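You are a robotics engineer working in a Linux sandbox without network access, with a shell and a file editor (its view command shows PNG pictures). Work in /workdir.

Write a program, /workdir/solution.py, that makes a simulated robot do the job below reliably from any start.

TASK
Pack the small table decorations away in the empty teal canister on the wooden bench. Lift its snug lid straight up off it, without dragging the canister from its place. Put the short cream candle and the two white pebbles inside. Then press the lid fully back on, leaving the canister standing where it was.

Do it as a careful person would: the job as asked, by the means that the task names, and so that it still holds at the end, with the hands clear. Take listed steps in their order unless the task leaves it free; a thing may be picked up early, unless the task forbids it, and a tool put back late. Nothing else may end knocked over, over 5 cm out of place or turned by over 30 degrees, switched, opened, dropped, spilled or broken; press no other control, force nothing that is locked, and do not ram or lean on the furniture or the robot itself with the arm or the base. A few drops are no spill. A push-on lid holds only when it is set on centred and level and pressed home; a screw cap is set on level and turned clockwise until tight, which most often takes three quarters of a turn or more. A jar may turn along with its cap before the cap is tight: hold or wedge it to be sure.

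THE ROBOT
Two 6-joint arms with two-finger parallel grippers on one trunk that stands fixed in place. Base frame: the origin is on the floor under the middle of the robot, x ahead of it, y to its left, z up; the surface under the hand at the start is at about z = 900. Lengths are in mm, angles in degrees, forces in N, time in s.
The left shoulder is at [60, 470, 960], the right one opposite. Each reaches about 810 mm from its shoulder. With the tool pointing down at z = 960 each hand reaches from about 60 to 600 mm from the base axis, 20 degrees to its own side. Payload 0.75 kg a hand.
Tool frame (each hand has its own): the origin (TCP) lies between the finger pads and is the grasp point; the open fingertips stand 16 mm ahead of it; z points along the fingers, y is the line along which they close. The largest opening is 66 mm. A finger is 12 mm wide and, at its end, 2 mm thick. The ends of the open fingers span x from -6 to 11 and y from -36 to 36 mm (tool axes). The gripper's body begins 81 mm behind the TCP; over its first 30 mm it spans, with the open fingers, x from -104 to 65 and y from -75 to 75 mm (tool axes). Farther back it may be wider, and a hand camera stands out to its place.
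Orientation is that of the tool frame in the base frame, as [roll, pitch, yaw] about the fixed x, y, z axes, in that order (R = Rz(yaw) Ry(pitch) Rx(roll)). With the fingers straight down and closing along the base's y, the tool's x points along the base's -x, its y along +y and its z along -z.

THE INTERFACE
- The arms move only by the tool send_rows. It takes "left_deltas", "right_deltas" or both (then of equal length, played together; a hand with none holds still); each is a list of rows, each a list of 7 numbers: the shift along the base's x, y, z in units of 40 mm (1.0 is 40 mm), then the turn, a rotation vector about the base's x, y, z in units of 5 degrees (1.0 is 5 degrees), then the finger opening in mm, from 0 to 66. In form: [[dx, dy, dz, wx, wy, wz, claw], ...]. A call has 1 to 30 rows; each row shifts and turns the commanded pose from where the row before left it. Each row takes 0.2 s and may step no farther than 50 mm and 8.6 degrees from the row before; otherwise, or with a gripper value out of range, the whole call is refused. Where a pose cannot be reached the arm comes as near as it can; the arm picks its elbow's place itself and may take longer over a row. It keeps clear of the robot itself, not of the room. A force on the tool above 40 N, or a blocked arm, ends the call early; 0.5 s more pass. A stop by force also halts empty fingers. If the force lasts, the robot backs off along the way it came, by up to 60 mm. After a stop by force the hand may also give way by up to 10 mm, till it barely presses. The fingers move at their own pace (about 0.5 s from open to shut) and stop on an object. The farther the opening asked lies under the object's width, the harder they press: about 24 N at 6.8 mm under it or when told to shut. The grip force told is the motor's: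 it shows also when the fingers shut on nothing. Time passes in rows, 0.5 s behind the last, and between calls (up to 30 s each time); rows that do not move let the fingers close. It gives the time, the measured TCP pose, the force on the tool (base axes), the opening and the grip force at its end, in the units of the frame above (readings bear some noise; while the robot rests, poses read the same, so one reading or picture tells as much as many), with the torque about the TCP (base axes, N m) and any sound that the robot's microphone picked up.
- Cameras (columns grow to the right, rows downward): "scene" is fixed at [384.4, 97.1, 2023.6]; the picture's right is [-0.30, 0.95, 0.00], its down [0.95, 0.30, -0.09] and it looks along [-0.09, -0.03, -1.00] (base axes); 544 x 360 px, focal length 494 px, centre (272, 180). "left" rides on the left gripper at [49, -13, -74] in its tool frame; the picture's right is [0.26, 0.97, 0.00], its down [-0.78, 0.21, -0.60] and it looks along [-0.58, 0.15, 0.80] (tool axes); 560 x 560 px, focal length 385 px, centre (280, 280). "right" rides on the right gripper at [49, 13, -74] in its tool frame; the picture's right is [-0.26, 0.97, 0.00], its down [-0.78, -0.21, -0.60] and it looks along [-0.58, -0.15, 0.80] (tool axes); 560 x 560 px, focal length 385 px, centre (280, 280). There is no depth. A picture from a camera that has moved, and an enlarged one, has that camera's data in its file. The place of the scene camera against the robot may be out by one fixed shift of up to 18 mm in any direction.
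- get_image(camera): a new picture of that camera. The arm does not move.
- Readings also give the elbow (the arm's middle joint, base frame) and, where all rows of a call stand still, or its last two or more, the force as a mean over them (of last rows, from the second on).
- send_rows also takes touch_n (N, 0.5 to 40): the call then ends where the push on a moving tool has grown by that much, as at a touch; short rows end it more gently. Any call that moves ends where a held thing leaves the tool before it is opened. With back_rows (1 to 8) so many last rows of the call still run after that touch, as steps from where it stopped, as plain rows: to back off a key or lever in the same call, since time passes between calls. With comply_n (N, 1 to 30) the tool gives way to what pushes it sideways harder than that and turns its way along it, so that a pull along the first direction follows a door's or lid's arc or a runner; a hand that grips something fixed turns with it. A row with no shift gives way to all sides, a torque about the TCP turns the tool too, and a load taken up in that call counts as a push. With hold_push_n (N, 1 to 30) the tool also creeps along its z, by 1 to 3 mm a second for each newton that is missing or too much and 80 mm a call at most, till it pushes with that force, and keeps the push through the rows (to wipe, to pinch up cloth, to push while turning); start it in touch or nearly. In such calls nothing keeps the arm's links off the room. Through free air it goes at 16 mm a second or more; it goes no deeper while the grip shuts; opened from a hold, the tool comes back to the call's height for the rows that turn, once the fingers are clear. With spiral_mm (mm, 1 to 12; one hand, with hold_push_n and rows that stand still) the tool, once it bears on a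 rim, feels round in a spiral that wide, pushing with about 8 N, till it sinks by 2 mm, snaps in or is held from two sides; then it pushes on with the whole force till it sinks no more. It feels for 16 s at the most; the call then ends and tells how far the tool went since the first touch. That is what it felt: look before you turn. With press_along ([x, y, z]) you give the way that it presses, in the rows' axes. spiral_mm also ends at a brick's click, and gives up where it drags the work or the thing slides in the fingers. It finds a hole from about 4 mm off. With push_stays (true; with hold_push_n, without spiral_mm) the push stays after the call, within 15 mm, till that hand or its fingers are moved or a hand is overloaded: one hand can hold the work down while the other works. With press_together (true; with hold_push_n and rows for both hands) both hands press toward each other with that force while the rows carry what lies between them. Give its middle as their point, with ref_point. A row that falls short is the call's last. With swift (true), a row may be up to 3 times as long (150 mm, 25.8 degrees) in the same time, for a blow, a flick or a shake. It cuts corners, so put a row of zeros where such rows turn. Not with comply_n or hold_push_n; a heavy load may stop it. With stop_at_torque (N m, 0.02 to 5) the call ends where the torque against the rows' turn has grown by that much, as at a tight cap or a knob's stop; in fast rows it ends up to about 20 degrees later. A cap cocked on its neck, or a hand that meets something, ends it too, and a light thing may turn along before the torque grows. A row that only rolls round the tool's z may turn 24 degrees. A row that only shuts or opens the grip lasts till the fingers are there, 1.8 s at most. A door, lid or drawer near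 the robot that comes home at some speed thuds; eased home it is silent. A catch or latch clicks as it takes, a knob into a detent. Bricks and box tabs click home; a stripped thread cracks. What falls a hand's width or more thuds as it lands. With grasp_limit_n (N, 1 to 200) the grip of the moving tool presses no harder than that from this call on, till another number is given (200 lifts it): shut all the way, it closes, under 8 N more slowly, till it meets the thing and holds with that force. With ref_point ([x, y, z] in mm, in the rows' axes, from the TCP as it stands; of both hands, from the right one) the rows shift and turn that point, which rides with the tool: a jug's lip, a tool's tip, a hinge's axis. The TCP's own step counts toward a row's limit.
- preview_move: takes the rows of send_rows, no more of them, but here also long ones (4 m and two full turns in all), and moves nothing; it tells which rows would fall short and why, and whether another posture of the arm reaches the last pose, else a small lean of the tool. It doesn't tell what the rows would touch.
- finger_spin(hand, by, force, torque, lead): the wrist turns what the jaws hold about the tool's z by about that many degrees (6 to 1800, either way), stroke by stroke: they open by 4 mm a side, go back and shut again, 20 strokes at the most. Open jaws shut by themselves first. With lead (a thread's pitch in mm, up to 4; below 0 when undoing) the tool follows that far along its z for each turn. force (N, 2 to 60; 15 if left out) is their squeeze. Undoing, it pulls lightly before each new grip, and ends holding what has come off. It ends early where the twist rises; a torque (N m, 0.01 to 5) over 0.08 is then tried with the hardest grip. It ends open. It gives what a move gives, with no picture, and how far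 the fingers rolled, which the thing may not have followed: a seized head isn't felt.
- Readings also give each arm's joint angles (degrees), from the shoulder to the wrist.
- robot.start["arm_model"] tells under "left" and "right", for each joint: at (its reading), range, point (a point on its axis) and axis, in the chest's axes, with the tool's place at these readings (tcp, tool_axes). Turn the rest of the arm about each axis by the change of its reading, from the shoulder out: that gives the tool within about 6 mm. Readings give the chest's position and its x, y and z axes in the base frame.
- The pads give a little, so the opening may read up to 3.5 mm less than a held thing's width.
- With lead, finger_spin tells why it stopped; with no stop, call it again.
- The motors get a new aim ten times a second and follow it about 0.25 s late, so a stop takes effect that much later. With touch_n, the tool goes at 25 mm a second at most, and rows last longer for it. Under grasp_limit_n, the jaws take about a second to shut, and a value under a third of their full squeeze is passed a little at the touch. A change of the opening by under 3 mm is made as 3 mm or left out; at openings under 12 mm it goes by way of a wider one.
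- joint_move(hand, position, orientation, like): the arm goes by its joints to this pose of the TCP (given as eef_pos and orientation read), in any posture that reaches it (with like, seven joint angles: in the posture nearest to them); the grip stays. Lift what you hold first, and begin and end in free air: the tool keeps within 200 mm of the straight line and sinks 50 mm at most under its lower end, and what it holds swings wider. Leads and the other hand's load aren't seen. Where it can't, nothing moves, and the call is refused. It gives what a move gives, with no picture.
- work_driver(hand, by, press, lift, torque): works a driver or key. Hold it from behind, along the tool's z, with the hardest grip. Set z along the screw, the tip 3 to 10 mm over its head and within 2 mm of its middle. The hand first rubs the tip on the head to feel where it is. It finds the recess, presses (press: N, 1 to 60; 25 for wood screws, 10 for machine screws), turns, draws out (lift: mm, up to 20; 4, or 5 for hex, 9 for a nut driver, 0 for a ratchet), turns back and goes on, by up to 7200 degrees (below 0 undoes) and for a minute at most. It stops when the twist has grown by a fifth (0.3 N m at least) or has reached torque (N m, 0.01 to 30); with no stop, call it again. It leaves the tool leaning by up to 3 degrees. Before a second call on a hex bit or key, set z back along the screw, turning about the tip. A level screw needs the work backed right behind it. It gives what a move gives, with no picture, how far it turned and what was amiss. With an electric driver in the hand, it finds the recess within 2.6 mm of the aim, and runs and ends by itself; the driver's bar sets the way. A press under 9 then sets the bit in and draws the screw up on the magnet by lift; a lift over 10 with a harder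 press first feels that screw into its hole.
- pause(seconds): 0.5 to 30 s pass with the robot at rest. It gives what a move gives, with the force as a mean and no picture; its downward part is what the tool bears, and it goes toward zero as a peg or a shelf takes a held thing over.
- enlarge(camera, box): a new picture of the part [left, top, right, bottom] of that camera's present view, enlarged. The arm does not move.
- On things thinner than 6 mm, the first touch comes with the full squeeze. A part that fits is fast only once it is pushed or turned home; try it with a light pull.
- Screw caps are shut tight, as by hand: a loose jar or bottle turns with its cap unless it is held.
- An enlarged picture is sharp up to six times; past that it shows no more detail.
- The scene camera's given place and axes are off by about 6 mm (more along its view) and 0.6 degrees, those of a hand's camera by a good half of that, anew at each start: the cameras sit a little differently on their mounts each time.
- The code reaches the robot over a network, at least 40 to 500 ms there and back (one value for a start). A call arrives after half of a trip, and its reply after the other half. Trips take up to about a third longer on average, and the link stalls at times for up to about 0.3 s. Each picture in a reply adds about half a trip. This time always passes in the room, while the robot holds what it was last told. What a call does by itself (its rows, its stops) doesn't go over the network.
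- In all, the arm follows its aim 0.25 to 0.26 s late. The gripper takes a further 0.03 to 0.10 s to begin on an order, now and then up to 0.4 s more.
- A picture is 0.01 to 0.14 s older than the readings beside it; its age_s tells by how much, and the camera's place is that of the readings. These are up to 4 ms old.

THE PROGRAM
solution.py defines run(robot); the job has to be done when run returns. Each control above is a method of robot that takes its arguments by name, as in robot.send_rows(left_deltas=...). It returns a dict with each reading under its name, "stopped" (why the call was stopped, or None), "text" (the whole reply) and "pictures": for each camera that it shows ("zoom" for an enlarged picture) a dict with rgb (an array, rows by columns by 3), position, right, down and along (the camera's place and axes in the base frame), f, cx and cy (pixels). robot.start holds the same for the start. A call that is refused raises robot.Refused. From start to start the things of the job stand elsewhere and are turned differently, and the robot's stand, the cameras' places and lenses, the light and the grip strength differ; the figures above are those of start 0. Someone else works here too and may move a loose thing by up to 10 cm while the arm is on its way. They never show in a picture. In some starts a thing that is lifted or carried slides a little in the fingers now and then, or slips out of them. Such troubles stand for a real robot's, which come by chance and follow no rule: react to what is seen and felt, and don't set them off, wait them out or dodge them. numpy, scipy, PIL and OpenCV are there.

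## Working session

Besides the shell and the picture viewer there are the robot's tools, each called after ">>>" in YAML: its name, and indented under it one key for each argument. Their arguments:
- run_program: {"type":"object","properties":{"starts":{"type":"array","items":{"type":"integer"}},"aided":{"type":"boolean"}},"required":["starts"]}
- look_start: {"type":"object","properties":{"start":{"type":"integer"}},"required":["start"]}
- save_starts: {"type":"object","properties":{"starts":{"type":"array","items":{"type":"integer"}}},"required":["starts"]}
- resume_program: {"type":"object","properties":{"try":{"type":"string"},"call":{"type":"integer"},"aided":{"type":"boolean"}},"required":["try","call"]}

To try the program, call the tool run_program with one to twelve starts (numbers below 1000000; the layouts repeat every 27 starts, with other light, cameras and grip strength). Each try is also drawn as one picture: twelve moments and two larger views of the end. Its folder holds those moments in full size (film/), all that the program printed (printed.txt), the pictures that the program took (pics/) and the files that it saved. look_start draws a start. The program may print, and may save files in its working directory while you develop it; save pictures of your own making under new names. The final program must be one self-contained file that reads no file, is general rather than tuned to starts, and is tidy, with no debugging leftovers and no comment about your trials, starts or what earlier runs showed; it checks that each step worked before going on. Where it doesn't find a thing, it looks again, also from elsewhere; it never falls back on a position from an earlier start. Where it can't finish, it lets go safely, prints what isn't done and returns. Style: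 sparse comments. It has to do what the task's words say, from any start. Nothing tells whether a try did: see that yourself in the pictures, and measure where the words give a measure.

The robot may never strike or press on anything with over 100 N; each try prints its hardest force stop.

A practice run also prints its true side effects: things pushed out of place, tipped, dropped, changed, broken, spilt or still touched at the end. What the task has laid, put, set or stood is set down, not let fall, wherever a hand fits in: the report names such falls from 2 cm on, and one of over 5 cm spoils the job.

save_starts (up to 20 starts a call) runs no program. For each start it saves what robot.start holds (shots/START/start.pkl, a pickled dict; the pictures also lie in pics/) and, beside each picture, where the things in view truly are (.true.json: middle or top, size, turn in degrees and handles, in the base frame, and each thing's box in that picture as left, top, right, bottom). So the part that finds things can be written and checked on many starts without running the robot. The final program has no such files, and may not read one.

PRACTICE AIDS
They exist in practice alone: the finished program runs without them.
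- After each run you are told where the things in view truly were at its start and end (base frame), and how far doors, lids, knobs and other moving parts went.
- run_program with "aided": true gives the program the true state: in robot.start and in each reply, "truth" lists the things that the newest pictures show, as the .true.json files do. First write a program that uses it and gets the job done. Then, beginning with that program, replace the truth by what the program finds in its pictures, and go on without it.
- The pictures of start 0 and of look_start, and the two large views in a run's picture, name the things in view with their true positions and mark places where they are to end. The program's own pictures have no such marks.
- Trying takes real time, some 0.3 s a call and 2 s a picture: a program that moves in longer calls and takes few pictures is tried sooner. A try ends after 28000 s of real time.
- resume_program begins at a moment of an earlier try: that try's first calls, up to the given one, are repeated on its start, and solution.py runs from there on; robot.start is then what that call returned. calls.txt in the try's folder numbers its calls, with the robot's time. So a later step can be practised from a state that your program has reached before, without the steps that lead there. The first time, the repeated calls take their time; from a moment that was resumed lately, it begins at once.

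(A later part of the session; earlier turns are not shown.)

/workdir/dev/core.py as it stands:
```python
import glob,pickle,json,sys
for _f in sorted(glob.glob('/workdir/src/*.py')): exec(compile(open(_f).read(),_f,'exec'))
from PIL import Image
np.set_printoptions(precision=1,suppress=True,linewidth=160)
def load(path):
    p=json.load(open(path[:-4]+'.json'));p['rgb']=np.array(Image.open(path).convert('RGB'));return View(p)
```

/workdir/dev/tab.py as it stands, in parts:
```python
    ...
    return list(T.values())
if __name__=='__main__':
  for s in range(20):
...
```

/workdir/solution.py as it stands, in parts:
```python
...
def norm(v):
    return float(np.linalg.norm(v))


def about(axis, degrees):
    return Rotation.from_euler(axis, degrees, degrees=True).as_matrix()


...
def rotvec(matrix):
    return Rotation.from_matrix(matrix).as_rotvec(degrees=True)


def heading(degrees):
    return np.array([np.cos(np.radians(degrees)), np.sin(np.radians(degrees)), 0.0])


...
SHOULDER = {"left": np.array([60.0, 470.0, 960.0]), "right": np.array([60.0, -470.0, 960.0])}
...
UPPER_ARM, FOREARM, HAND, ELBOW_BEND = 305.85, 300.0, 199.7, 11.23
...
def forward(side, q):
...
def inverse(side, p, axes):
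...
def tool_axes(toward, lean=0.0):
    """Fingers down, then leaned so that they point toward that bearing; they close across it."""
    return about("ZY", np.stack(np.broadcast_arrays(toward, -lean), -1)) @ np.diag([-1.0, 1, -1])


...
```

```bash
cd /workdir; for s in 0 3; do head -12 runs/016_start$s/printed.txt | cut -c1-250; tail -22 runs/016_start$s/trace.txt; done; for s in 12 8; do grep -n "heard\|Trying" runs/016_start$s/printed.txt | cut -c1-200;  grep -B3 -A3 pop runs/016_start$s/trace.txt; done
```

```text
   0.0 set_height [ 0.   0.  16.1]
  22.1 survey canister [417.4 -40.7 900. ] m0.00 | lid [ 417.4  -40.7 1021. ] m0.97 | candle [468.5 350.7 930. ] m0.94 | pebble [307.3  83.  910.5] m1.00 yaw117 sz[34.8 28.5] | pebble [391.2 208.4 910.5] m1.00 yaw37 sz[40.1 26.4]
  27.1   sight#1 right lid [ 417.6  -40.  1022.9] m0.96 d [0.3 0.7 1.9] reg[-5.3 12.3 -2.8]
  29.6   sight#2 right lid [ 417.6  -40.4 1023.2] m0.95 d [-0.1 -0.3  0.3] reg[ 0.2 -0.6  0. ]
  40.4    lower to [ 416.2  -41.9 1072.9] off [-1.2 -2.1 -0.7] 1091.0/9 1091.6/-1 1085.1/6 1072.2/7
  41.9 set_grip 0 -> 20.0 z1071.4
  44.1    >> ['heard: pop']  p [ 414.3  -43.5 1091.4] w 20.0
  44.1 pick right lid w20.0 c0.0 p[ 414.3  -43.5 1091.4] swing-0 lean24
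  44.1 place c0.6 p[ 393.6 -233.3  948.2] swing0 lean24
  48.8    >> [] stopped in row 19 (right hand): the force on the tool passed its limit at 60 N (the readings are from after the stop); the commanded pose is now the measured one p [ 396.  -233.1 1038. ] w 19.0
Trying again: the right arm was stopped: stopped in row 19 (right hand): the force on the tool passed its limit at 60 N (the readings are from after the stop); the commanded pose is now the measured one.
  48.8 place c0.0 p[ 399.2 -231.1  948.2] swing0 lean24
   0.0 l p[ 300.5  470.3 1157.6] F[-0.4 -0.1 -0.3] w66.0 lean0.5 slack[0. 0. 0. 0. 0. 0.] strain[0. 0. 0. 0. 0. 0.] 
   0.0 r p[ 300.3 -470.2 1158.2] F[-0.1 -1.2 -1. ] w66.0 lean0.3 slack[0. 0. 0. 0. 0. 0.] strain[0. 0. 0. 0. 0. 0.] 
  15.0 l p[ 275.7   95.5 1133.3] F[-5.4 12.4 -8.5] w66.0 lean1.0 slack[0. 0. 0. 0. 0. 0.] strain[0. 0. 0. 0. 0. 0.] 
  22.1 l p[ 296.6  481.9 1161.7] F[-10.7   1.3 -13.8] w66.0 lean0.5 slack[-0.1 -0.  -0.4  0.1  0.1  0.1] strain[0.  0.  0.  0.  0.  0.1] 
  27.1 r p[ 365.4 -103.2 1152. ] F[-11.9 -14.4 -12. ] w66.0 lean24.0 slack[0. 0. 0. 0. 0. 0.] strain[0. 0. 0. 0. 0. 0.] 
  29.6 r p[ 393.3  -67.7 1106.4] F[-13.2 -15.8  -9.9] w66.0 lean24.2 slack[ 0.1  0.1 -0.5  0.1 -0.3 -0.1] strain[ 0.   0.  -0.   0.2 -0.3 -0.2] 
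  32.1 r p[ 410.   -49.4 1090. ] F[-15.7 -19.8 -12.3] w44.0 lean24.4 slack[-0.1  0.  -0.3 -0.1 -0.3  0.1] strain[ 0.   0.  -0.  -0.1 -0.4  0. ] 
  33.0 r p[ 409.5  -49.8 1092.1] F[ -6.5  -7.8 -11. ] w44.0 lean24.4 slack[ 0.1  0.2 -0.5  0.   0.3 -0.1] strain[ 0.   0.  -0.4 -0.1 -0.   0. ] 
  33.9 r p[ 409.4  -49.6 1093.4] F[16.8 18.9  8.9] w44.0 lean24.5 slack[ 0.1 -0.9 -0.4  0.1  0.3 -0.1] strain[ 0.  -0.5 -0.4 -0.1 -0.   0. ] 
  34.9 r p[ 409.1  -50.2 1094.3] F[ 6.7  7.2 -1.6] w44.0 lean24.5 slack[ 0.1 -0.9  0.5  0.1  0.2 -0.1] strain[ 0.  -1.2 -0.2 -0.1 -0.   0. ] 
  35.8 r p[ 407.9  -50.7 1100.3] F[13.3 15.7  6.7] w44.0 lean25.2 slack[ 0.1 -0.9  0.5  0.1 -0.3 -0.1] strain[ 0.  -1.7  0.  -0.1 -0.2  0. ] 
  36.7 r p[ 408.6  -49.9 1094.7] F[11.3 14.9 10. ] w44.0 lean25.2 slack[ 0.  -0.8  0.5  0.1 -0.3 -0.1] strain[ 0.  -1.7  0.2  0.  -0.3 -0.1] 
  37.6 r p[ 409.6  -50.4 1091. ] F[7.2 8.6 8.9] w44.0 lean25.1 slack[-0.2  0.8 -0.5  0.1  0.3 -0.1] strain[0. 0. 0. 0. 0. 0.] 
  38.5 r p[ 410.5  -47.8 1091.6] F[-6.2 -7.  -1. ] w44.0 lean25.9 slack[-0.   0.9  0.   0.1 -0.3  0. ] strain[0.  0.4 0.  0.  0.  0. ] 
  39.5 r p[ 414.3  -44.6 1085.1] F[0.8 2.7 6.1] w44.0 lean25.9 slack[ 0.1  0.9 -0.5  0.1  0.1 -0.1] strain[ 0.   1.2 -0.5  0.   0.   0. ] 
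  40.4 r p[ 415.   -44.  1072.2] F[3.  2.9 7.3] w44.0 lean24.5 slack[-0.1  0.9 -0.5 -0.   0.2  0.1] strain[ 0.   1.5 -0.5  0.   0.   0. ] 
  41.9 r p[ 414.5  -43.7 1071.4] F[-0.4 -1.   5.1] w20.0 lean24.3 slack[ 0.2  0.6  0.1 -0.1  0.3  0.1] strain[ 0.1  1.5 -0.5 -0.1  0.   0. ] 
  44.1 r p[ 414.3  -43.5 1091.4] F[-15.7 -18.4 -14.3] w20.0 lean24.1 slack[ 0.1  0.5  0.2 -0.   0.1  0. ] strain[ 0.1  1.5 -0.5 -0.1  0.   0. ] ['heard: pop']
  48.8 r p[ 396.  -233.1 1038. ] F[-11.   -7.3  -6.9] w19.0 lean28.7 slack[ 0.   0.5 -0.5  0.1  0.3  0. ] strain[ 0.1  1.5 -1.1 -0.1  0.1  0. ] 
  50.2 r p[ 404.3 -233.5 1040. ] F[-4.6 -3.1 -1.8] w19.0 lean30.7 slack[0. 0. 0. 0. 0. 0.] strain[0. 0. 0. 0. 0. 0.] 
  51.7 r p[ 412.4 -233.4 1029.6] F[ 2.5  0.6 -7.1] w18.9 lean31.3 slack[0. 0. 0. 0. 0. 0.] strain[0. 0. 0. 0. 0. 0.] 
   0.0 set_height [ 0.   0.  13.6]
   0.0 survey canister [412.2  -7.5 900. ] m0.00 | lid [ 412.2   -7.5 1021. ] m1.00 | candle [377.  313.5 930. ] m1.00 | pebble [400.7 241.2 910.5] m1.00 yaw144 sz[37.6 26.2] | pebble [413.1 117.3 910.5] m1.00 yaw147 sz[35. 30.]
  14.3   sight#1 right lid [ 411.7   -7.9 1022.6] m0.95 d [-0.4 -0.4  1.6] reg[-11.6   7.   -4.5]
  17.0   sight#2 right lid [ 411.3   -8.2 1023. ] m0.95 d [-0.5 -0.3  0.5] reg[ 0.1 -0.2  0.1]
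  29.7    lower to [ 409.5  -10.6 1072.5] off [1.  1.8 0.3] 1097.0/9 1089.5/-12 1086.2/8 1080.5/-9 1076.4/-9 1072.9/4
  31.2 set_grip 0 -> 19.6 z1071.7
  33.4    >> ['heard: pop']  p [ 410.9   -6.  1098.6] w 19.6
  33.4 pick right lid w19.6 c0.0 p[ 410.9   -6.  1098.6] swing-0 lean30
  33.4 place c0.4 p[ 411.8 -197.9  948.7] swing0 lean31
  38.1    >> [] stopped in row 19 (right hand): the force on the tool passed its limit at 54 N (the readings are from after the stop); the commanded pose is now the measured one p [ 417.1 -196.8 1035.4] w 18.6
Trying again: the right arm was stopped: stopped in row 19 (right hand): the force on the tool passed its limit at 54 N (the readings are from after the stop); the commanded pose is now the measured one.
  38.1 place c0.6 p[ 401.2 -194.5  948.7] swing0 lean31
   0.0 l p[ 300.3  469.5 1158.1] F[-0.4  0.3  0.8] w66.0 lean0.3 slack[0. 0. 0. 0. 0. 0.] strain[0. 0. 0. 0. 0. 0.] 
   0.0 r p[ 300.3 -470.1 1158.4] F[ 0.7 -0.3 -0.5] w66.0 lean0.3 slack[0. 0. 0. 0. 0. 0.] strain[0. 0. 0. 0. 0. 0.] 
  14.3 r p[ 359.6  -81.4 1144.4] F[ -9.8 -15.2 -10.5] w66.0 lean29.2 slack[0. 0. 0. 0. 0. 0.] strain[0. 0. 0. 0. 0. 0.] 
  17.0 r p[ 386.8  -41.9 1104.6] F[-13.7 -16.3  -9.8] w66.0 lean29.6 slack[ 0.2  0.5 -0.5  0.1 -0.2 -0.1] strain[ 0.   0.  -0.5  0.   0.  -0.2] 
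  19.4 r p[ 401.6  -21.8 1091.7] F[-15.9 -20.7 -11.4] w43.9 lean29.4 slack[-0.1  0.5 -0.5 -0.1 -0.1  0.1] strain[ 0.   0.  -0.6 -0.1  0.  -0.1] 
  20.3 r p[ 402.   -20.3 1096.1] F[-5.2 -7.1 -8.5] w43.9 lean30.0 slack[ 0.2  0.6 -0.5 -0.1  0.3  0.1] strain[ 0.   0.  -0.9 -0.1  0.  -0.1] 
  21.3 r p[ 402.2  -20.  1095.7] F[14.5 18.7 11. ] w43.9 lean30.0 slack[ 0.2 -0.9  0.2 -0.1  0.   0.1] strain[ 0.  -0.3 -0.9 -0.1  0.   0.2] 
  22.2 r p[ 401.8  -20.5 1093.6] F[15.  20.   9.4] w43.9 lean29.8 slack[ 0.1 -0.9  0.5 -0.1 -0.3  0.1] strain[ 0.  -0.8 -0.4 -0.1  0.   0.5] 
  23.1 r p[ 401.2  -21.7 1094.8] F[17.4 21.2  9.6] w43.9 lean29.9 slack[ 0.2 -0.9  0.5 -0.1 -0.1  0.1] strain[ 0.  -1.1 -0.3 -0.2  0.   0.5] 
  24.1 r p[ 400.1  -22.8 1099.9] F[ -3.3  -6.3 -10.6] w43.9 lean29.7 slack[ 0.2 -0.9  0.1 -0.1  0.3  0. ] strain[ 0.  -1.1 -0.3 -0.2  0.2  0.5] 
  25.0 r p[ 400.7  -20.7 1097. ] F[4.9 6.4 8.7] w43.9 lean30.3 slack[ 0.1 -0.9  0.4 -0.  -0.3 -0.1] strain[0. 0. 0. 0. 0. 0.] 
  25.9 r p[ 402.8  -18.9 1089.5] F[-16.5 -19.4 -11.7] w43.9 lean29.6 slack[ 0.   0.9 -0.3  0.1  0.3 -0.1] strain[ 0.   0.6  0.   0.   0.2 -0.1] 
  26.9 r p[ 404.9  -16.5 1086.2] F[2.7 4.  8. ] w43.9 lean30.1 slack[-0.2  0.9 -0.5  0.1  0.2 -0.1] strain[-0.   0.6 -0.1  0.   0.2 -0.2] 
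  27.8 r p[ 406.7  -14.8 1080.5] F[-15.3 -18.1  -8.8] w43.9 lean29.8 slack[-0.2  0.9  0.1  0.1  0.1 -0.1] strain[-0.1  0.7 -0.1  0.2  0.2 -0.7] 
  28.8 r p[ 408.6  -12.5 1076.4] F[-14.4 -19.9  -9. ] w43.9 lean29.7 slack[-0.1  0.8 -0.5  0.1 -0.2  0.1] strain[-0.1  0.7 -0.2  0.2  0.2 -0.7] 
  29.7 r p[ 410.4   -8.8 1072.9] F[ 0.2 -0.9  4.3] w43.9 lean30.5 slack[ 0.2  0.6 -0.  -0.1 -0.3  0.1] strain[ 0.   0.7 -0.2  0.2 -0.2 -0.6] 
  31.2 r p[ 410.4   -8.2 1071.7] F[ 5.8  6.3 12.5] w19.6 lean30.5 slack[ 0.2  0.8  0.5 -0.1  0.3  0.1] strain[ 0.   0.7 -0.2 -0.  -0.2 -0.4] 
  33.4 r p[ 410.9   -6.  1098.6] F[-17.1 -23.4 -14.5] w19.6 lean30.0 slack[ 0.1  0.7  0.4 -0.1  0.3  0.1] strain[ 0.   0.7 -0.2 -0.  -0.1 -0.4] ['heard: pop']
  38.1 r p[ 417.1 -196.8 1035.4] F[-7.1 -6.7 -4.5] w18.6 lean36.1 slack[-0.   0.3  0.2  0.1  0.2 -0.1] strain[ 0.   0.7 -0.2 -0.  -0.1 -0.4] 
  39.6 r p[ 414.8 -195.2 1033.2] F[-5.9 -5.2 -5.9] w18.6 lean37.3 slack[0. 0. 0. 0. 0. 0.] strain[0. 0. 0. 0. 0. 0.] 
  41.1 r p[ 414.1 -194.4 1031.1] F[-6.2 -4.2 -5.8] w18.6 lean38.2 slack[0. 0. 0. 0. 0. 0.] strain[0. 0. 0. 0. 0. 0.] 
6:  23.1    >> ['heard: pop']  p [ 284.9 -144.7 1071. ] w 19.8
75:Trying again: the lid slipped out of the fingers.
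86: 470.1    >> ['heard: snap']  p [ 288.2 -147.9 1071.1] w 20.0
  19.8 r p[ 285.8 -144.3 1079. ] F[14.4 16.1  9. ] w43.9 lean0.3 slack[ 0.1 -0.9 -0.3 -0.1  0.3  0.1] strain[ 0.  -0.3  0.  -0.1  0.   0. ] 
  20.8 r p[ 286.2 -144.4 1074.2] F[14.1 17.   7.9] w43.9 lean0.2 slack[ 0.1 -0.9 -0.1 -0.1  0.   0.1] strain[ 0.  -0.4  0.  -0.2  0.   0.1] 
  21.6 r p[ 285.8 -144.6 1070.8] F[14.1 15.4  8.7] w43.9 lean0.3 slack[ 0.1 -0.9 -0.  -0.   0.1  0.1] strain[ 0.  -0.6  0.  -0.2  0.   0.2] 
  23.1 r p[ 284.9 -144.7 1071. ] F[4.7 5.7 1.2] w19.8 lean0.3 slack[ 0.  -0.6 -0.2  0.1  0.3  0. ] strain[ 0.  -0.6  0.  -0.   0.1  0.2] ['heard: pop']
  25.3 r p[ 284.1 -146.4 1098.2] F[-11.8 -14.3 -12.5] w19.8 lean0.4 slack[-0.1 -0.5 -0.4  0.1  0.3  0. ] strain[ 0.  -0.6  0.  -0.   0.1  0.2] 
  30.0 r p[ 326.1 -335.   975. ] F[1.  1.2 6.6] w19.8 lean0.4 slack[-0.1  0.9 -0.5  0.1  0.3 -0. ] strain[ 0.   0.2 -1.2 -0.   1.   0.2] 
  31.9 r p[ 326.7 -334.8  969.9] F[1.7 1.4 6.6] w19.8 lean0.3 slack[-0.1  0.9  0.5 -0.  -0.3 -0. ] strain[0. 0. 0. 0. 0. 0.] 
7:  23.6    >> ['heard: pop']  p [ 390.1  -39.1 1094.7] w 19.7
86:Trying again: the lid did not snap on.
107: 520.3    >> ['heard: snap']  p [ 388.8  -42.4 1072. ] w 19.7
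  19.4 r p[ 388.3  -41.4 1075.7] F[ -9.5 -10.5  -4.6] w44.1 lean19.9 slack[-0.2  0.9 -0.5  0.1  0.3  0.1] strain[-0.   0.2  0.   0.1  0.1  0. ] 
  20.2 r p[ 389.1  -40.2 1070.9] F[1.5 2.3 6.4] w44.1 lean20.0 slack[-0.2  0.7 -0.5  0.1 -0.1  0.1] strain[-0.   0.2 -0.3  0.1  0.1  0. ] 
  21.6 r p[ 390.   -40.3 1071.1] F[2.7 1.7 7.9] w19.7 lean20.2 slack[-0.1  0.9 -0.   0.   0.1  0.1] strain[-0.   0.3 -0.3  0.1  0.1  0. ] 
  23.6 r p[ 390.1  -39.1 1094.7] F[-14.5 -19.4 -12.8] w19.7 lean19.7 slack[-0.1  0.9 -0.1  0.1  0.3  0.1] strain[-0.   0.3 -0.3  0.1  0.1  0. ] ['heard: pop']
  28.5 r p[ 447.4 -231.   971.2] F[1.7 0.7 5.9] w19.7 lean19.7 slack[-0.1  0.6 -0.5 -0.1  0.3  0.1] strain[-0.   0.3 -0.5  0.1  0.4  0.1] 
  30.2 r p[ 447.4 -230.3  964.5] F[ 2.7 -0.7  6.2] w19.7 lean19.7 slack[-0.2  0.8  0.5  0.1 -0.3 -0.1] strain[0. 0. 0. 0. 0. 0.] 
  31.0 r p[ 447.7 -229.6  959.7] F[-12.   -6.7  -1.8] w19.7 lean19.2 slack[ 0.1  0.9  0.1 -0.1  0.1 -0.1] strain[0.  0.1 0.  0.  0.  0. ] 
```

View /workdir/runs/016_start0/film.png

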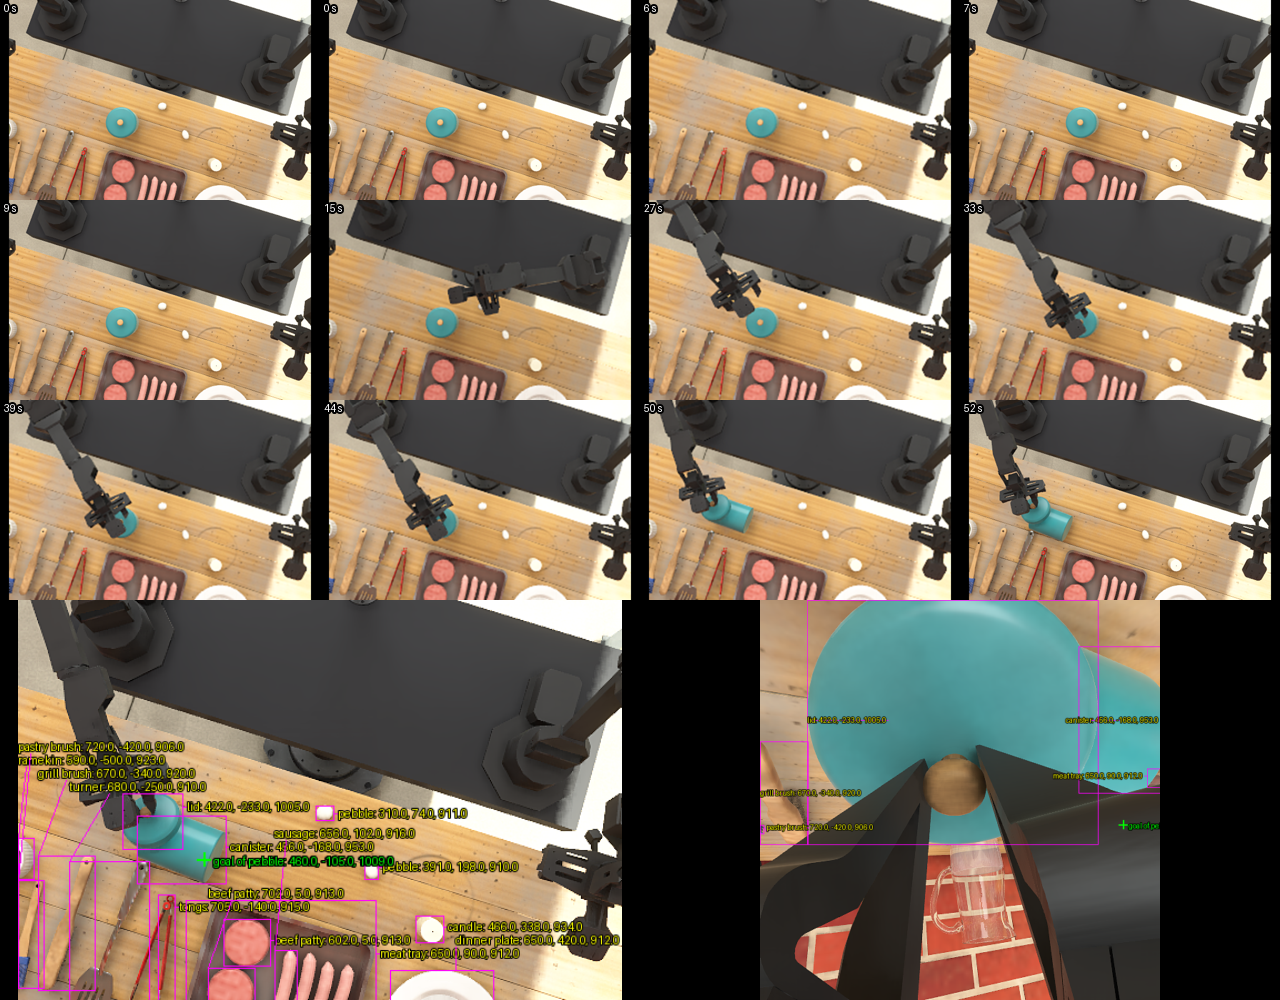

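```bash
cd /workdir; cat > dev/e12.py <<'E'

import pickle
def run(robot):
    side='right'
    r=robot.start
    cmd=[np.array(r[side+'_eef_pos'],float),about('xyz',r[side+'_orientation'])]
    log=[]
    def send(aims,tag,rest=0):
        rows=[]
        for aim in aims:
            b,ba=forward(side,aim)
            shift,spin=b-cmd[0],rotvec(ba@cmd[1].T)
            n=int(max(norm(shift)/20,norm(spin)/5))+1
            rows+=[np.r_[shift/40/n,spin/5/n,66].tolist()]*n
            cmd[:]=b,ba
        rows+=[[0.]*6+[66.]]*rest
        for k in range(0,len(rows),30): r=robot.send_rows(right_deltas=rows[k:k+30])
        rd=np.array(r[side+'_eef_pos'],float),about('xyz',r[side+'_orientation'])
        log.append(dict(tag=tag,aim=aims[-1],q=inverse(side,*rd),ja=r[side+'_joint angles'],F=r[side+'_force'],T=r[side+'_torque'],stop=r['stopped'],text=r['text']))
    for name,d,z,lean in (('near',400,1120,0),('mid',500,1110,12),('far',590,1120,32)):
        p=SHOULDER[side]+d*heading(10);p[2]=z
        q0=inverse(side,p,tool_axes(10,lean))
        print(name,q0,norm(p-tool_axes(10,lean)[:,2]*HAND-SHOULDER[side]))
        send([q0],name+'0')
        w=np.array([.4,1,1,.4,.7,.4])
        x=0
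        for step,n in ((-.25,12),(.25,16),(-.5,8),(.5,8),(-1,4),(1,4)):
            for _ in range(n):
                x+=step;send([q0+x*w],name)
        send([q0+x*w],name+'rest',rest=10)
    pickle.dump(log,open('log.pkl','wb'))
E
cat src/*.py dev/e12.py > solution.py
```

```text
(no output)
```

>>> run_program:
  starts: [0,3,8,15]
  aided: true

```text
start 0: the program ran to its end; ended at 164 s after 162 calls; force stops 0; side effects: none; picture: runs/017_start0/film.png
truly, at the start (base frame, mm): canister middle [418.0, -47.0, 967.0], turned 51.0 degrees; candle middle [466.0, 338.0, 934.0], turned -105.0 degrees; pebble middle [391.0, 198.0, 910.0], turned 38.0 degrees; pebble middle [310.0, 74.0, 911.0], turned 123.0 degrees; ramekin middle [590.0, -500.0, 923.0], turned -90.0 degrees; dip dish middle [580.0, 620.0, 915.0], turned -90.0 degrees; sponge middle [590.0, -630.0, 916.0]; dinner plate middle [650.0, 420.0, 912.0], turned -90.0 degrees
truly, at the end (base frame, mm): canister middle [418.0, -47.0, 967.0], turned 51.0 degrees; candle middle [466.0, 338.0, 934.0], turned -105.0 degrees; pebble middle [391.0, 198.0, 910.0], turned 38.0 degrees; pebble middle [310.0, 74.0, 911.0], turned 123.0 degrees; grill brush middle [670.0, -340.0, 920.0], turned 0.0 degrees; pastry brush middle [720.0, -420.0, 906.0], turned 6.0 degrees; turner middle [680.0, -250.0, 910.0], turned -3.0 degrees; ramekin middle [590.0, -500.0, 923.0], turned -90.0 degrees; enamel mug middle [750.0, -510.0, 940.0], turned -120.0 degrees; tongs middle [705.0, -140.0, 915.0], turned 5.0 degrees; tumbler middle [940.0, -190.0, 946.0], turned -90.0 degrees; lid middle [418.0, -47.0, 1043.0], turned 51.0 degrees; kettle lid middle [901.0, -655.0, 1115.0], turned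 to -0.0 degrees (shut 0.0, open 82.0); dip dish middle [580.0, 620.0, 915.0], turned -90.0 degrees; tumbler middle [995.0, -275.0, 946.0], turned -90.0 degrees; beef patty middle [602.0, 5.0, 913.0], turned -90.0 degrees
truly, parts that move: kettle switch turns from 0 (shut) to 14 (open) degrees: 0 at the start, 0 to 0 on the way, 0 at the end; kettle lid turns from 0 (shut) to 82 (open) degrees: -0 at the start, -0 to -0 on the way, -0 at the end
near [1.00000000e+01 9.70439984e+00 6.60075404e+01 3.83550003e-16
 1.04288060e+02 2.40322347e-15] 537.9443186799169
mid [ 1.00000000e+01  2.33035115e+01  4.85612182e+01 -1.07502303e-15
  9.61352702e+01  2.61019346e-16] 573.9868884422847
far [ 1.00000000e+01  2.98271314e+01  4.09592211e+01 -1.84588391e-15
  7.72136475e+01  4.74126420e-15] 585.5769809318689

start 3: the program ran to its end; ended at 165 s after 162 calls; force stops 0; side effects: none; picture: runs/017_start3/film.png
truly, at the start (base frame, mm): canister middle [415.0, -9.0, 967.0], turned 157.0 degrees; candle middle [388.0, 309.0, 934.0], turned 169.0 degrees; pebble middle [411.0, 238.0, 910.0], turned -39.0 degrees; pebble middle [420.0, 115.0, 911.0], turned -40.0 degrees; ramekin middle [590.0, -450.0, 923.0], turned -90.0 degrees; sponge middle [590.0, -580.0, 916.0]; dip dish middle [580.0, 670.0, 915.0], turned -90.0 degrees; dinner plate middle [650.0, 470.0, 912.0], turned -90.0 degrees
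truly, at the end (base frame, mm): canister middle [415.0, -9.0, 967.0], turned 157.0 degrees; candle middle [388.0, 309.0, 934.0], turned 169.0 degrees; pebble middle [411.0, 238.0, 910.0], turned -39.0 degrees; pebble middle [420.0, 115.0, 911.0], turned -40.0 degrees; grill brush middle [670.0, -290.0, 920.0], turned 0.0 degrees; ramekin middle [590.0, -450.0, 923.0], turned -90.0 degrees; pastry brush middle [720.0, -370.0, 906.0], turned 6.0 degrees; enamel mug middle [750.0, -460.0, 940.0], turned -120.0 degrees; turner middle [680.0, -200.0, 910.0], turned -3.0 degrees; sponge middle [590.0, -580.0, 916.0]; tongs middle [705.0, -90.0, 915.0], turned 5.0 degrees; kettle lid middle [901.0, -605.0, 1115.0], turned to -0.0 degrees (shut 0.0, open 82.0); kettle switch middle [803.0, -657.0, 938.0], turned to 0.0 degrees (shut 0.0, open 14.0); kettle middle [900.0, -633.0, 1014.0], turned -90.0 degrees; kettle base middle [900.0, -602.0, 911.0], turned -90.0 degrees; kettle base plug middle [1058.0, -400.0, 1140.0], turned -90.0 degrees
truly, parts that move: kettle switch turns from 0 (shut) to 14 (open) degrees: 0 at the start, 0 to 0 on the way, 0 at the end; kettle lid turns from 0 (shut) to 82 (open) degrees: -0 at the start, -0 to -0 on the way, -0 at the end
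near [1.00000000e+01 9.70439984e+00 6.60075404e+01 3.83550003e-16
 1.04288060e+02 2.40322347e-15] 537.9443186799169
mid [ 1.00000000e+01  2.33035115e+01  4.85612182e+01 -1.07502303e-15
  9.61352702e+01  2.61019346e-16] 573.9868884422847
far [ 1.00000000e+01  2.98271314e+01  4.09592211e+01 -1.84588391e-15
  7.72136475e+01  4.74126420e-15] 585.5769809318689

start 8: the program ran to its end; ended at 142 s after 162 calls; force stops 0; side effects: none; picture: runs/017_start8/film.png
truly, at the start (base frame, mm): canister middle [399.0, -59.0, 967.0], turned -176.0 degrees; candle middle [435.0, 152.0, 934.0], turned -84.0 degrees; pebble middle [501.0, 88.0, 910.0], turned 25.0 degrees; pebble middle [420.0, 301.0, 911.0], turned -71.0 degrees; lid middle [399.0, -59.0, 1043.0], turned -176.0 degrees
truly, at the end (base frame, mm): canister middle [399.0, -59.0, 967.0], turned -176.0 degrees; candle middle [435.0, 152.0, 934.0], turned -84.0 degrees; pebble middle [501.0, 88.0, 910.0], turned 25.0 degrees; pebble middle [420.0, 301.0, 911.0], turned -71.0 degrees; ramekin middle [690.0, -500.0, 923.0], turned -90.0 degrees; grill brush middle [770.0, -340.0, 920.0], turned 0.0 degrees; turner middle [780.0, -250.0, 910.0], turned -3.0 degrees; pastry brush middle [820.0, -420.0, 906.0], turned 6.0 degrees; enamel mug middle [850.0, -510.0, 940.0], turned -120.0 degrees; tongs middle [805.0, -140.0, 915.0], turned 5.0 degrees; lid middle [399.0, -59.0, 1043.0], turned -176.0 degrees; beef patty middle [702.0, 5.0, 913.0], turned -90.0 degrees
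near [1.00000000e+01 9.70439984e+00 6.60075404e+01 3.83550003e-16
 1.04288060e+02 2.40322347e-15] 537.9443186799169
mid [ 1.00000000e+01  2.33035115e+01  4.85612182e+01 -1.07502303e-15
  9.61352702e+01  2.61019346e-16] 573.9868884422847
far [ 1.00000000e+01  2.98271314e+01  4.09592211e+01 -1.84588391e-15
  7.72136475e+01  4.74126420e-15] 585.5769809318689

start 15: the program ran to its end; ended at 178 s after 162 calls; force stops 0; side effects: none; picture: runs/017_start15/film.png
truly, at the start (base frame, mm): canister middle [338.0, -116.0, 967.0], turned -165.0 degrees; candle middle [417.0, 99.0, 934.0], turned -123.0 degrees; pebble middle [351.0, 71.0, 910.0], turned 40.0 degrees; pebble middle [435.0, 214.0, 911.0], turned -167.0 degrees; lid middle [338.0, -116.0, 1043.0], turned -165.0 degrees; ramekin middle [590.0, -550.0, 923.0], turned -90.0 degrees; dip dish middle [580.0, 570.0, 915.0], turned -90.0 degrees; fifth drink can ring pull middle [595.0, 702.0, 1014.0], turned to -0.0 degrees (shut 0.0, open 100.0); drink can middle [590.0, 700.0, 958.0], turned -70.0 degrees; sponge middle [590.0, -680.0, 916.0]; dinner plate middle [650.0, 370.0, 912.0], turned -90.0 degrees
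truly, at the end (base frame, mm): canister middle [338.0, -116.0, 967.0], turned -165.0 degrees; candle middle [417.0, 99.0, 934.0], turned -123.0 degrees; pebble middle [351.0, 71.0, 910.0], turned 40.0 degrees; pebble middle [435.0, 214.0, 911.0], turned -167.0 degrees; grill brush middle [670.0, -390.0, 920.0], turned 0.0 degrees; turner middle [680.0, -300.0, 910.0], turned -3.0 degrees; pastry brush middle [720.0, -470.0, 906.0], turned 6.0 degrees; tongs middle [705.0, -190.0, 915.0], turned 5.0 degrees; ramekin middle [590.0, -550.0, 923.0], turned -90.0 degrees; enamel mug middle [750.0, -560.0, 940.0], turned -120.0 degrees; tumbler middle [940.0, -240.0, 946.0], turned -90.0 degrees; beef patty middle [602.0, -45.0, 913.0], turned -90.0 degrees; sponge middle [590.0, -680.0, 916.0]; beef patty middle [702.0, -45.0, 913.0], turned -40.0 degrees; dip dish middle [580.0, 570.0, 915.0], turned -90.0 degrees; lid middle [338.0, -116.0, 1043.0], turned -165.0 degrees
truly, parts that move: fifth drink can ring pull turns from 0 (shut) to 100 (open) degrees: -0 at the start, -0 to -0 on the way, -0 at the end
near [1.00000000e+01 9.70439984e+00 6.60075404e+01 3.83550003e-16
 1.04288060e+02 2.40322347e-15] 537.9443186799169
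mid [ 1.00000000e+01  2.33035115e+01  4.85612182e+01 -1.07502303e-15
  9.61352702e+01  2.61019346e-16] 573.9868884422847
far [ 1.00000000e+01  2.98271314e+01  4.09592211e+01 -1.84588391e-15
  7.72136475e+01  4.74126420e-15] 585.5769809318689
```

```bash
cd /workdir/dev; cat > a13.py <<'E'
from core import *
try:
    import matplotlib; matplotlib.use('Agg'); import matplotlib.pyplot as plt
except Exception as e: plt=None; print(e)
def plot(series,W=280,H=230):
    im=np.full((H,W,3),255,np.uint8)
    allp=np.vstack([np.c_[x,y] for x,y,c in series]); lo,hi=allp.min(0),allp.max(0)
    f=lambda x,y: np.c_[30+(np.array(x)-lo[0])/(hi[0]-lo[0]+1e-9)*(W-40),H-20-(np.array(y)-lo[1])/(hi[1]-lo[1]+1e-9)*(H-30)].astype(np.int32)
    for x,y,c in series:
        P=f(x,y); cv2.polylines(im,[P],False,c,1,cv2.LINE_AA)
        for q in P: cv2.circle(im,tuple(q.tolist()),1,c,-1)
    cv2.putText(im,'%.2f'%hi[1],(0,12),0,.4,(0,0,0));cv2.putText(im,'%.2f'%lo[1],(0,H-20),0,.4,(0,0,0));cv2.putText(im,'%.1f .. %.1f'%(lo[0],hi[0]),(90,H-4),0,.4,(0,0,0))
    return im
if __name__=='__main__':
  rows=[]
  for name in ('near','mid','far'):
    ims=[]
    for j in range(6):
        S=[]
        for s,c in ((0,(0,0,255)),(3,(0,160,0)),(8,(255,0,0)),(15,(0,0,0))):
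            L=[l for l in pickle.load(open(f'../runs/017_start{s}/log.pkl','rb')) if l['tag'].startswith(name)]
            a=np.array([l['aim'][j] for l in L]);q=np.array([l['q'][j] for l in L])
            S.append((np.arange(len(a)),a-q,c))
        ims.append(plot(S))
    rows.append(np.hstack(ims))
  cv2.imwrite('v.png',np.vstack(rows))
  np.set_printoptions(precision=2)
  L=pickle.load(open('../runs/017_start0/log.pkl','rb'))
  for l in L[108:]: print(l['tag'],l['aim']-L[108]['aim'],l['aim']-l['q'],l['F'],l['T'])
E
python3 a13.py
```

```text
No module named 'matplotlib'
far0 [0. 0. 0. 0. 0. 0.] [-0.    0.3  -1.34 -0.1  -0.16 -0.15] [-26.5, -4.1, -12.7] [0.02, 0.46, 0.01]
far [-0.1  -0.25 -0.25 -0.1  -0.17 -0.1 ] [-0.03 -0.24 -0.46 -0.19 -0.08 -0.1 ] [-28.3, -4.9, -15.6] [0.12, -0.2, -0.01]
far [-0.2  -0.5  -0.5  -0.2  -0.35 -0.2 ] [-0.01 -0.49 -0.61 -0.15  0.05 -0.13] [-4.7, 0.0, -0.5] [-0.03, 0.44, -0.01]
far [-0.3  -0.75 -0.75 -0.3  -0.53 -0.3 ] [-0.04 -0.79 -0.3  -0.24 -0.14 -0.09] [-17.7, -2.5, -11.9] [0.07, -0.02, 0.0]
far [-0.4 -1.  -1.  -0.4 -0.7 -0.4] [ 0.04 -1.06 -0.33 -0.29 -0.11  0.02] [-2.6, 0.5, -0.4] [-0.1, 0.46, -0.05]
far [-0.5  -1.25 -1.25 -0.5  -0.88 -0.5 ] [ 0.07 -1.41  0.01 -0.42 -0.37  0.12] [-19.4, -2.4, -13.9] [0.02, -0.18, -0.04]
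far [-0.6  -1.5  -1.5  -0.6  -1.05 -0.6 ] [-0.01 -1.44 -0.74  0.13  0.53 -0.21] [15.6, 1.9, 6.9] [-0.01, 0.23, -0.01]
far [-0.7  -1.75 -1.75 -0.7  -1.22 -0.7 ] [-0.1  -1.67 -0.99  0.07  0.44 -0.23] [11.6, 2.4, 3.7] [-0.06, 0.43, -0.06]
far [-0.8 -2.  -2.  -0.8 -1.4 -0.8] [ 0.01 -1.83 -0.89 -0.16  0.23 -0.14] [10.5, 2.3, 2.4] [-0.14, 0.42, -0.09]
far [-0.9  -2.25 -2.25 -0.9  -1.58 -0.9 ] [-0.07 -2.19 -0.56  0.02 -0.11 -0.12] [2.7, 0.4, -4.6] [0.01, 0.2, -0.01]
far [-1.   -2.5  -2.5  -1.   -1.75 -1.  ] [-0.05 -2.1  -0.82 -0.04  0.4   0.08] [23.3, 4.5, 10.0] [0.04, 0.48, -0.02]
far [-1.1  -2.75 -2.75 -1.1  -1.92 -1.1 ] [ 0.04 -2.52  0.21 -0.28 -0.29  0.17] [-8.1, -1.7, -12.1] [0.02, -0.41, -0.07]
far [-1.2 -3.  -3.  -1.2 -2.1 -1.2] [-0.01 -2.59 -0.15 -0.25 -0.32 -0.01] [17.0, 3.2, 6.1] [0.01, 0.45, 0.03]
far [-1.1  -2.75 -2.75 -1.1  -1.92 -1.1 ] [ 0.05 -2.04 -0.44  0.05  0.5   0.15] [27.4, 4.0, 12.1] [-0.1, -0.02, -0.06]
far [-1.   -2.5  -2.5  -1.   -1.75 -1.  ] [ 0.14 -1.82 -0.29 -0.08  0.49  0.23] [12.4, 1.6, 2.4] [-0.01, -0.43, 0.01]
far [-0.9  -2.25 -2.25 -0.9  -1.58 -0.9 ] [ 0.24 -1.53 -0.2  -0.11  0.28  0.29] [-3.7, -1.1, -5.6] [-0.01, -0.39, -0.01]
far [-0.8 -2.  -2.  -0.8 -1.4 -0.8] [ 0.15 -1.18 -0.38  0.01  0.59  0.24] [-0.1, -0.4, -2.3] [0.01, -0.4, 0.0]
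far [-0.7  -1.75 -1.75 -0.7  -1.22 -0.7 ] [ 0.13 -1.02  0.03  0.09  0.29  0.26] [13.3, 2.1, 9.2] [0.02, -0.05, 0.04]
far [-0.6  -1.5  -1.5  -0.6  -1.05 -0.6 ] [ 0.1  -0.62 -0.58  0.23  0.66  0.17] [16.5, 2.1, 11.4] [-0.04, 0.3, 0.03]
far [-0.5  -1.25 -1.25 -0.5  -0.88 -0.5 ] [ 0.18 -0.47 -0.19  0.01  0.29  0.1 ] [-3.5, -0.7, -1.0] [-0.02, -0.39, 0.03]
far [-0.4 -1.  -1.  -0.4 -0.7 -0.4] [ 0.05 -0.21 -0.38  0.21  0.49 -0.1 ] [5.6, 0.2, 5.8] [0.01, 0.12, 0.07]
far [-0.3  -0.75 -0.75 -0.3  -0.53 -0.3 ] [ 0.14 -0.2  -0.43 -0.03  0.21  0.  ] [-25.9, -3.8, -13.7] [-0.04, -0.39, 0.02]
far [-0.2  -0.5  -0.5  -0.2  -0.35 -0.2 ] [ 0.16 -0.27 -0.03  0.07  0.05 -0.04] [-18.2, -3.8, -8.7] [0.07, -0.43, 0.03]
far [-0.1  -0.25 -0.25 -0.1  -0.17 -0.1 ] [ 0.09 -0.06 -0.23  0.11  0.42 -0.15] [4.8, 0.0, 8.0] [0.0, 0.35, 0.03]
far [0. 0. 0. 0. 0. 0.] [ 0.15  0.24 -0.46  0.23  0.72 -0.1 ] [4.6, 1.4, 7.6] [0.12, -0.13, 0.06]
far [0.1  0.25 0.25 0.1  0.17 0.1 ] [ 0.21  0.09 -0.4  -0.16  0.49  0.08] [-8.4, -1.2, -1.8] [-0.02, -0.35, -0.04]
far [0.2  0.5  0.5  0.2  0.35 0.2 ] [ 0.25  0.2  -0.87 -0.03  0.62  0.12] [10.6, 0.9, 10.7] [-0.04, 0.46, 0.04]
far [0.3  0.75 0.75 0.3  0.53 0.3 ] [ 0.06 -0.   -0.46  0.22  0.49 -0.06] [-14.3, -3.5, -6.1] [0.09, -0.35, 0.1]
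far [0.4 1.  1.  0.4 0.7 0.4] [ 0.14  0.15 -0.36  0.07  0.52 -0.02] [1.6, 0.3, 5.2] [-0.06, -0.18, 0.02]
far [0.2  0.5  0.5  0.2  0.35 0.2 ] [-0.05 -0.64 -0.38  0.07 -0.12 -0.25] [-20.0, -2.9, -11.5] [0.05, 0.02, 0.0]
far [0. 0. 0. 0. 0. 0.] [-0.01 -1.17 -0.81 -0.2   0.08 -0.14] [-2.8, -0.3, -3.3] [0.0, 0.41, -0.03]
far [-0.2  -0.5  -0.5  -0.2  -0.35 -0.2 ] [-0.13 -1.75 -0.33 -0.03 -0.18 -0.18] [-13.2, -1.2, -11.7] [0.1, 0.0, 0.0]
far [-0.4 -1.  -1.  -0.4 -0.7 -0.4] [-0.07 -2.25 -0.43 -0.17 -0.02 -0.  ] [-7.4, -0.3, -9.9] [0.12, -0.2, -0.01]
far [-0.6  -1.5  -1.5  -0.6  -1.05 -0.6 ] [-0.09 -2.74 -0.47 -0.07 -0.23 -0.13] [1.8, 1.1, -6.0] [-0.01, 0.43, 0.08]
far [-0.8 -2.  -2.  -0.8 -1.4 -0.8] [-0.05 -2.77 -0.22 -0.23 -0.3   0.02] [-2.1, 1.0, -8.4] [-0.01, 0.03, -0.03]
far [-1.   -2.5  -2.5  -1.   -1.75 -1.  ] [-0.12 -2.26 -0.68 -0.08  0.11 -0.11] [11.4, 2.9, 1.9] [0.0, 0.33, 0.04]
far [-1.2 -3.  -3.  -1.2 -2.1 -1.2] [-0.09 -2.74 -0.01 -0.26 -0.12  0.  ] [-4.0, -0.7, -11.3] [0.12, -0.38, -0.03]
far [-1.   -2.5  -2.5  -1.   -1.75 -1.  ] [ 0.16 -2.04  0.   -0.19  0.32  0.28] [17.3, 3.0, 5.5] [-0.01, -0.43, 0.04]
far [-0.8 -2.  -2.  -0.8 -1.4 -0.8] [ 0.14 -1.46  0.18 -0.09  0.3   0.26] [9.4, 1.1, 2.5] [0.11, -0.39, 0.08]
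far [-0.6  -1.5  -1.5  -0.6  -1.05 -0.6 ] [ 0.28 -0.77 -0.57 -0.17  0.6   0.25] [18.7, 3.2, 11.9] [-0.17, 0.32, 0.03]
far [-0.4 -1.  -1.  -0.4 -0.7 -0.4] [ 0.12 -0.3  -1.09  0.11  0.89  0.07] [0.7, 0.1, 0.8] [0.0, -0.23, 0.01]
far [-0.2  -0.5  -0.5  -0.2  -0.35 -0.2 ] [ 0.12  0.16 -0.64  0.19  0.83 -0.11] [-6.5, -1.4, -1.3] [-0.02, -0.31, 0.01]
far [0. 0. 0. 0. 0. 0.] [ 0.18 -0.03 -0.07  0.01  0.3   0.15] [-6.7, -0.6, -0.5] [0.01, -0.41, -0.01]
far [0.2  0.5  0.5  0.2  0.35 0.2 ] [ 0.19  0.48 -0.93  0.11  0.8   0.04] [6.4, 1.6, 9.8] [-0.16, 0.38, 0.01]
far [0.4 1.  1.  0.4 0.7 0.4] [ 0.17 -0.   -0.48  0.15  0.48 -0.01] [-12.6, -3.4, -5.3] [0.0, -0.39, -0.05]
far [0. 0. 0. 0. 0. 0.] [-0.1  -1.11 -0.51  0.05  0.03 -0.1 ] [2.9, 1.1, 1.7] [-0.06, 0.37, -0.04]
far [-0.4 -1.  -1.  -0.4 -0.7 -0.4] [ 0.07 -2.09 -1.34 -0.45  0.33  0.18] [3.8, 0.6, -4.1] [-0.05, 0.46, -0.01]
far [-0.8 -2.  -2.  -0.8 -1.4 -0.8] [-0.03 -2.41 -0.23 -0.13  0.05 -0.17] [31.5, 5.5, 13.8] [0.04, 0.44, 0.01]
far [-1.2 -3.  -3.  -1.2 -2.1 -1.2] [-0.03 -2.44 -0.39 -0.1   0.17  0.  ] [24.8, 3.4, 11.2] [0.01, 0.45, 0.07]
far [-0.8 -2.  -2.  -0.8 -1.4 -0.8] [ 0.16 -1.3   0.25  0.21  0.58  0.03] [17.4, 2.4, 9.7] [-0.02, -0.42, 0.0]
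far [-0.4 -1.  -1.  -0.4 -0.7 -0.4] [ 0.18 -0.4  -0.23  0.01  0.44  0.22] [-11.5, -2.0, -5.0] [0.03, -0.29, 0.04]
far [0. 0. 0. 0. 0. 0.] [ 0.12 -0.1  -0.07  0.15  0.27 -0.1 ] [0.1, 0.7, 4.6] [-0.12, 0.16, 0.0]
far [0.4 1.  1.  0.4 0.7 0.4] [ 0.26 -0.    0.11 -0.09  0.49  0.3 ] [4.7, -1.5, 6.3] [-0.03, -0.36, 0.01]
farrest [0.4 1.  1.  0.4 0.7 0.4] [ 0.15 -0.   -0.24 -0.04  0.55  0.2 ] [1.5, 0.4, 5.4] [-0.06, -0.17, 0.0]
```

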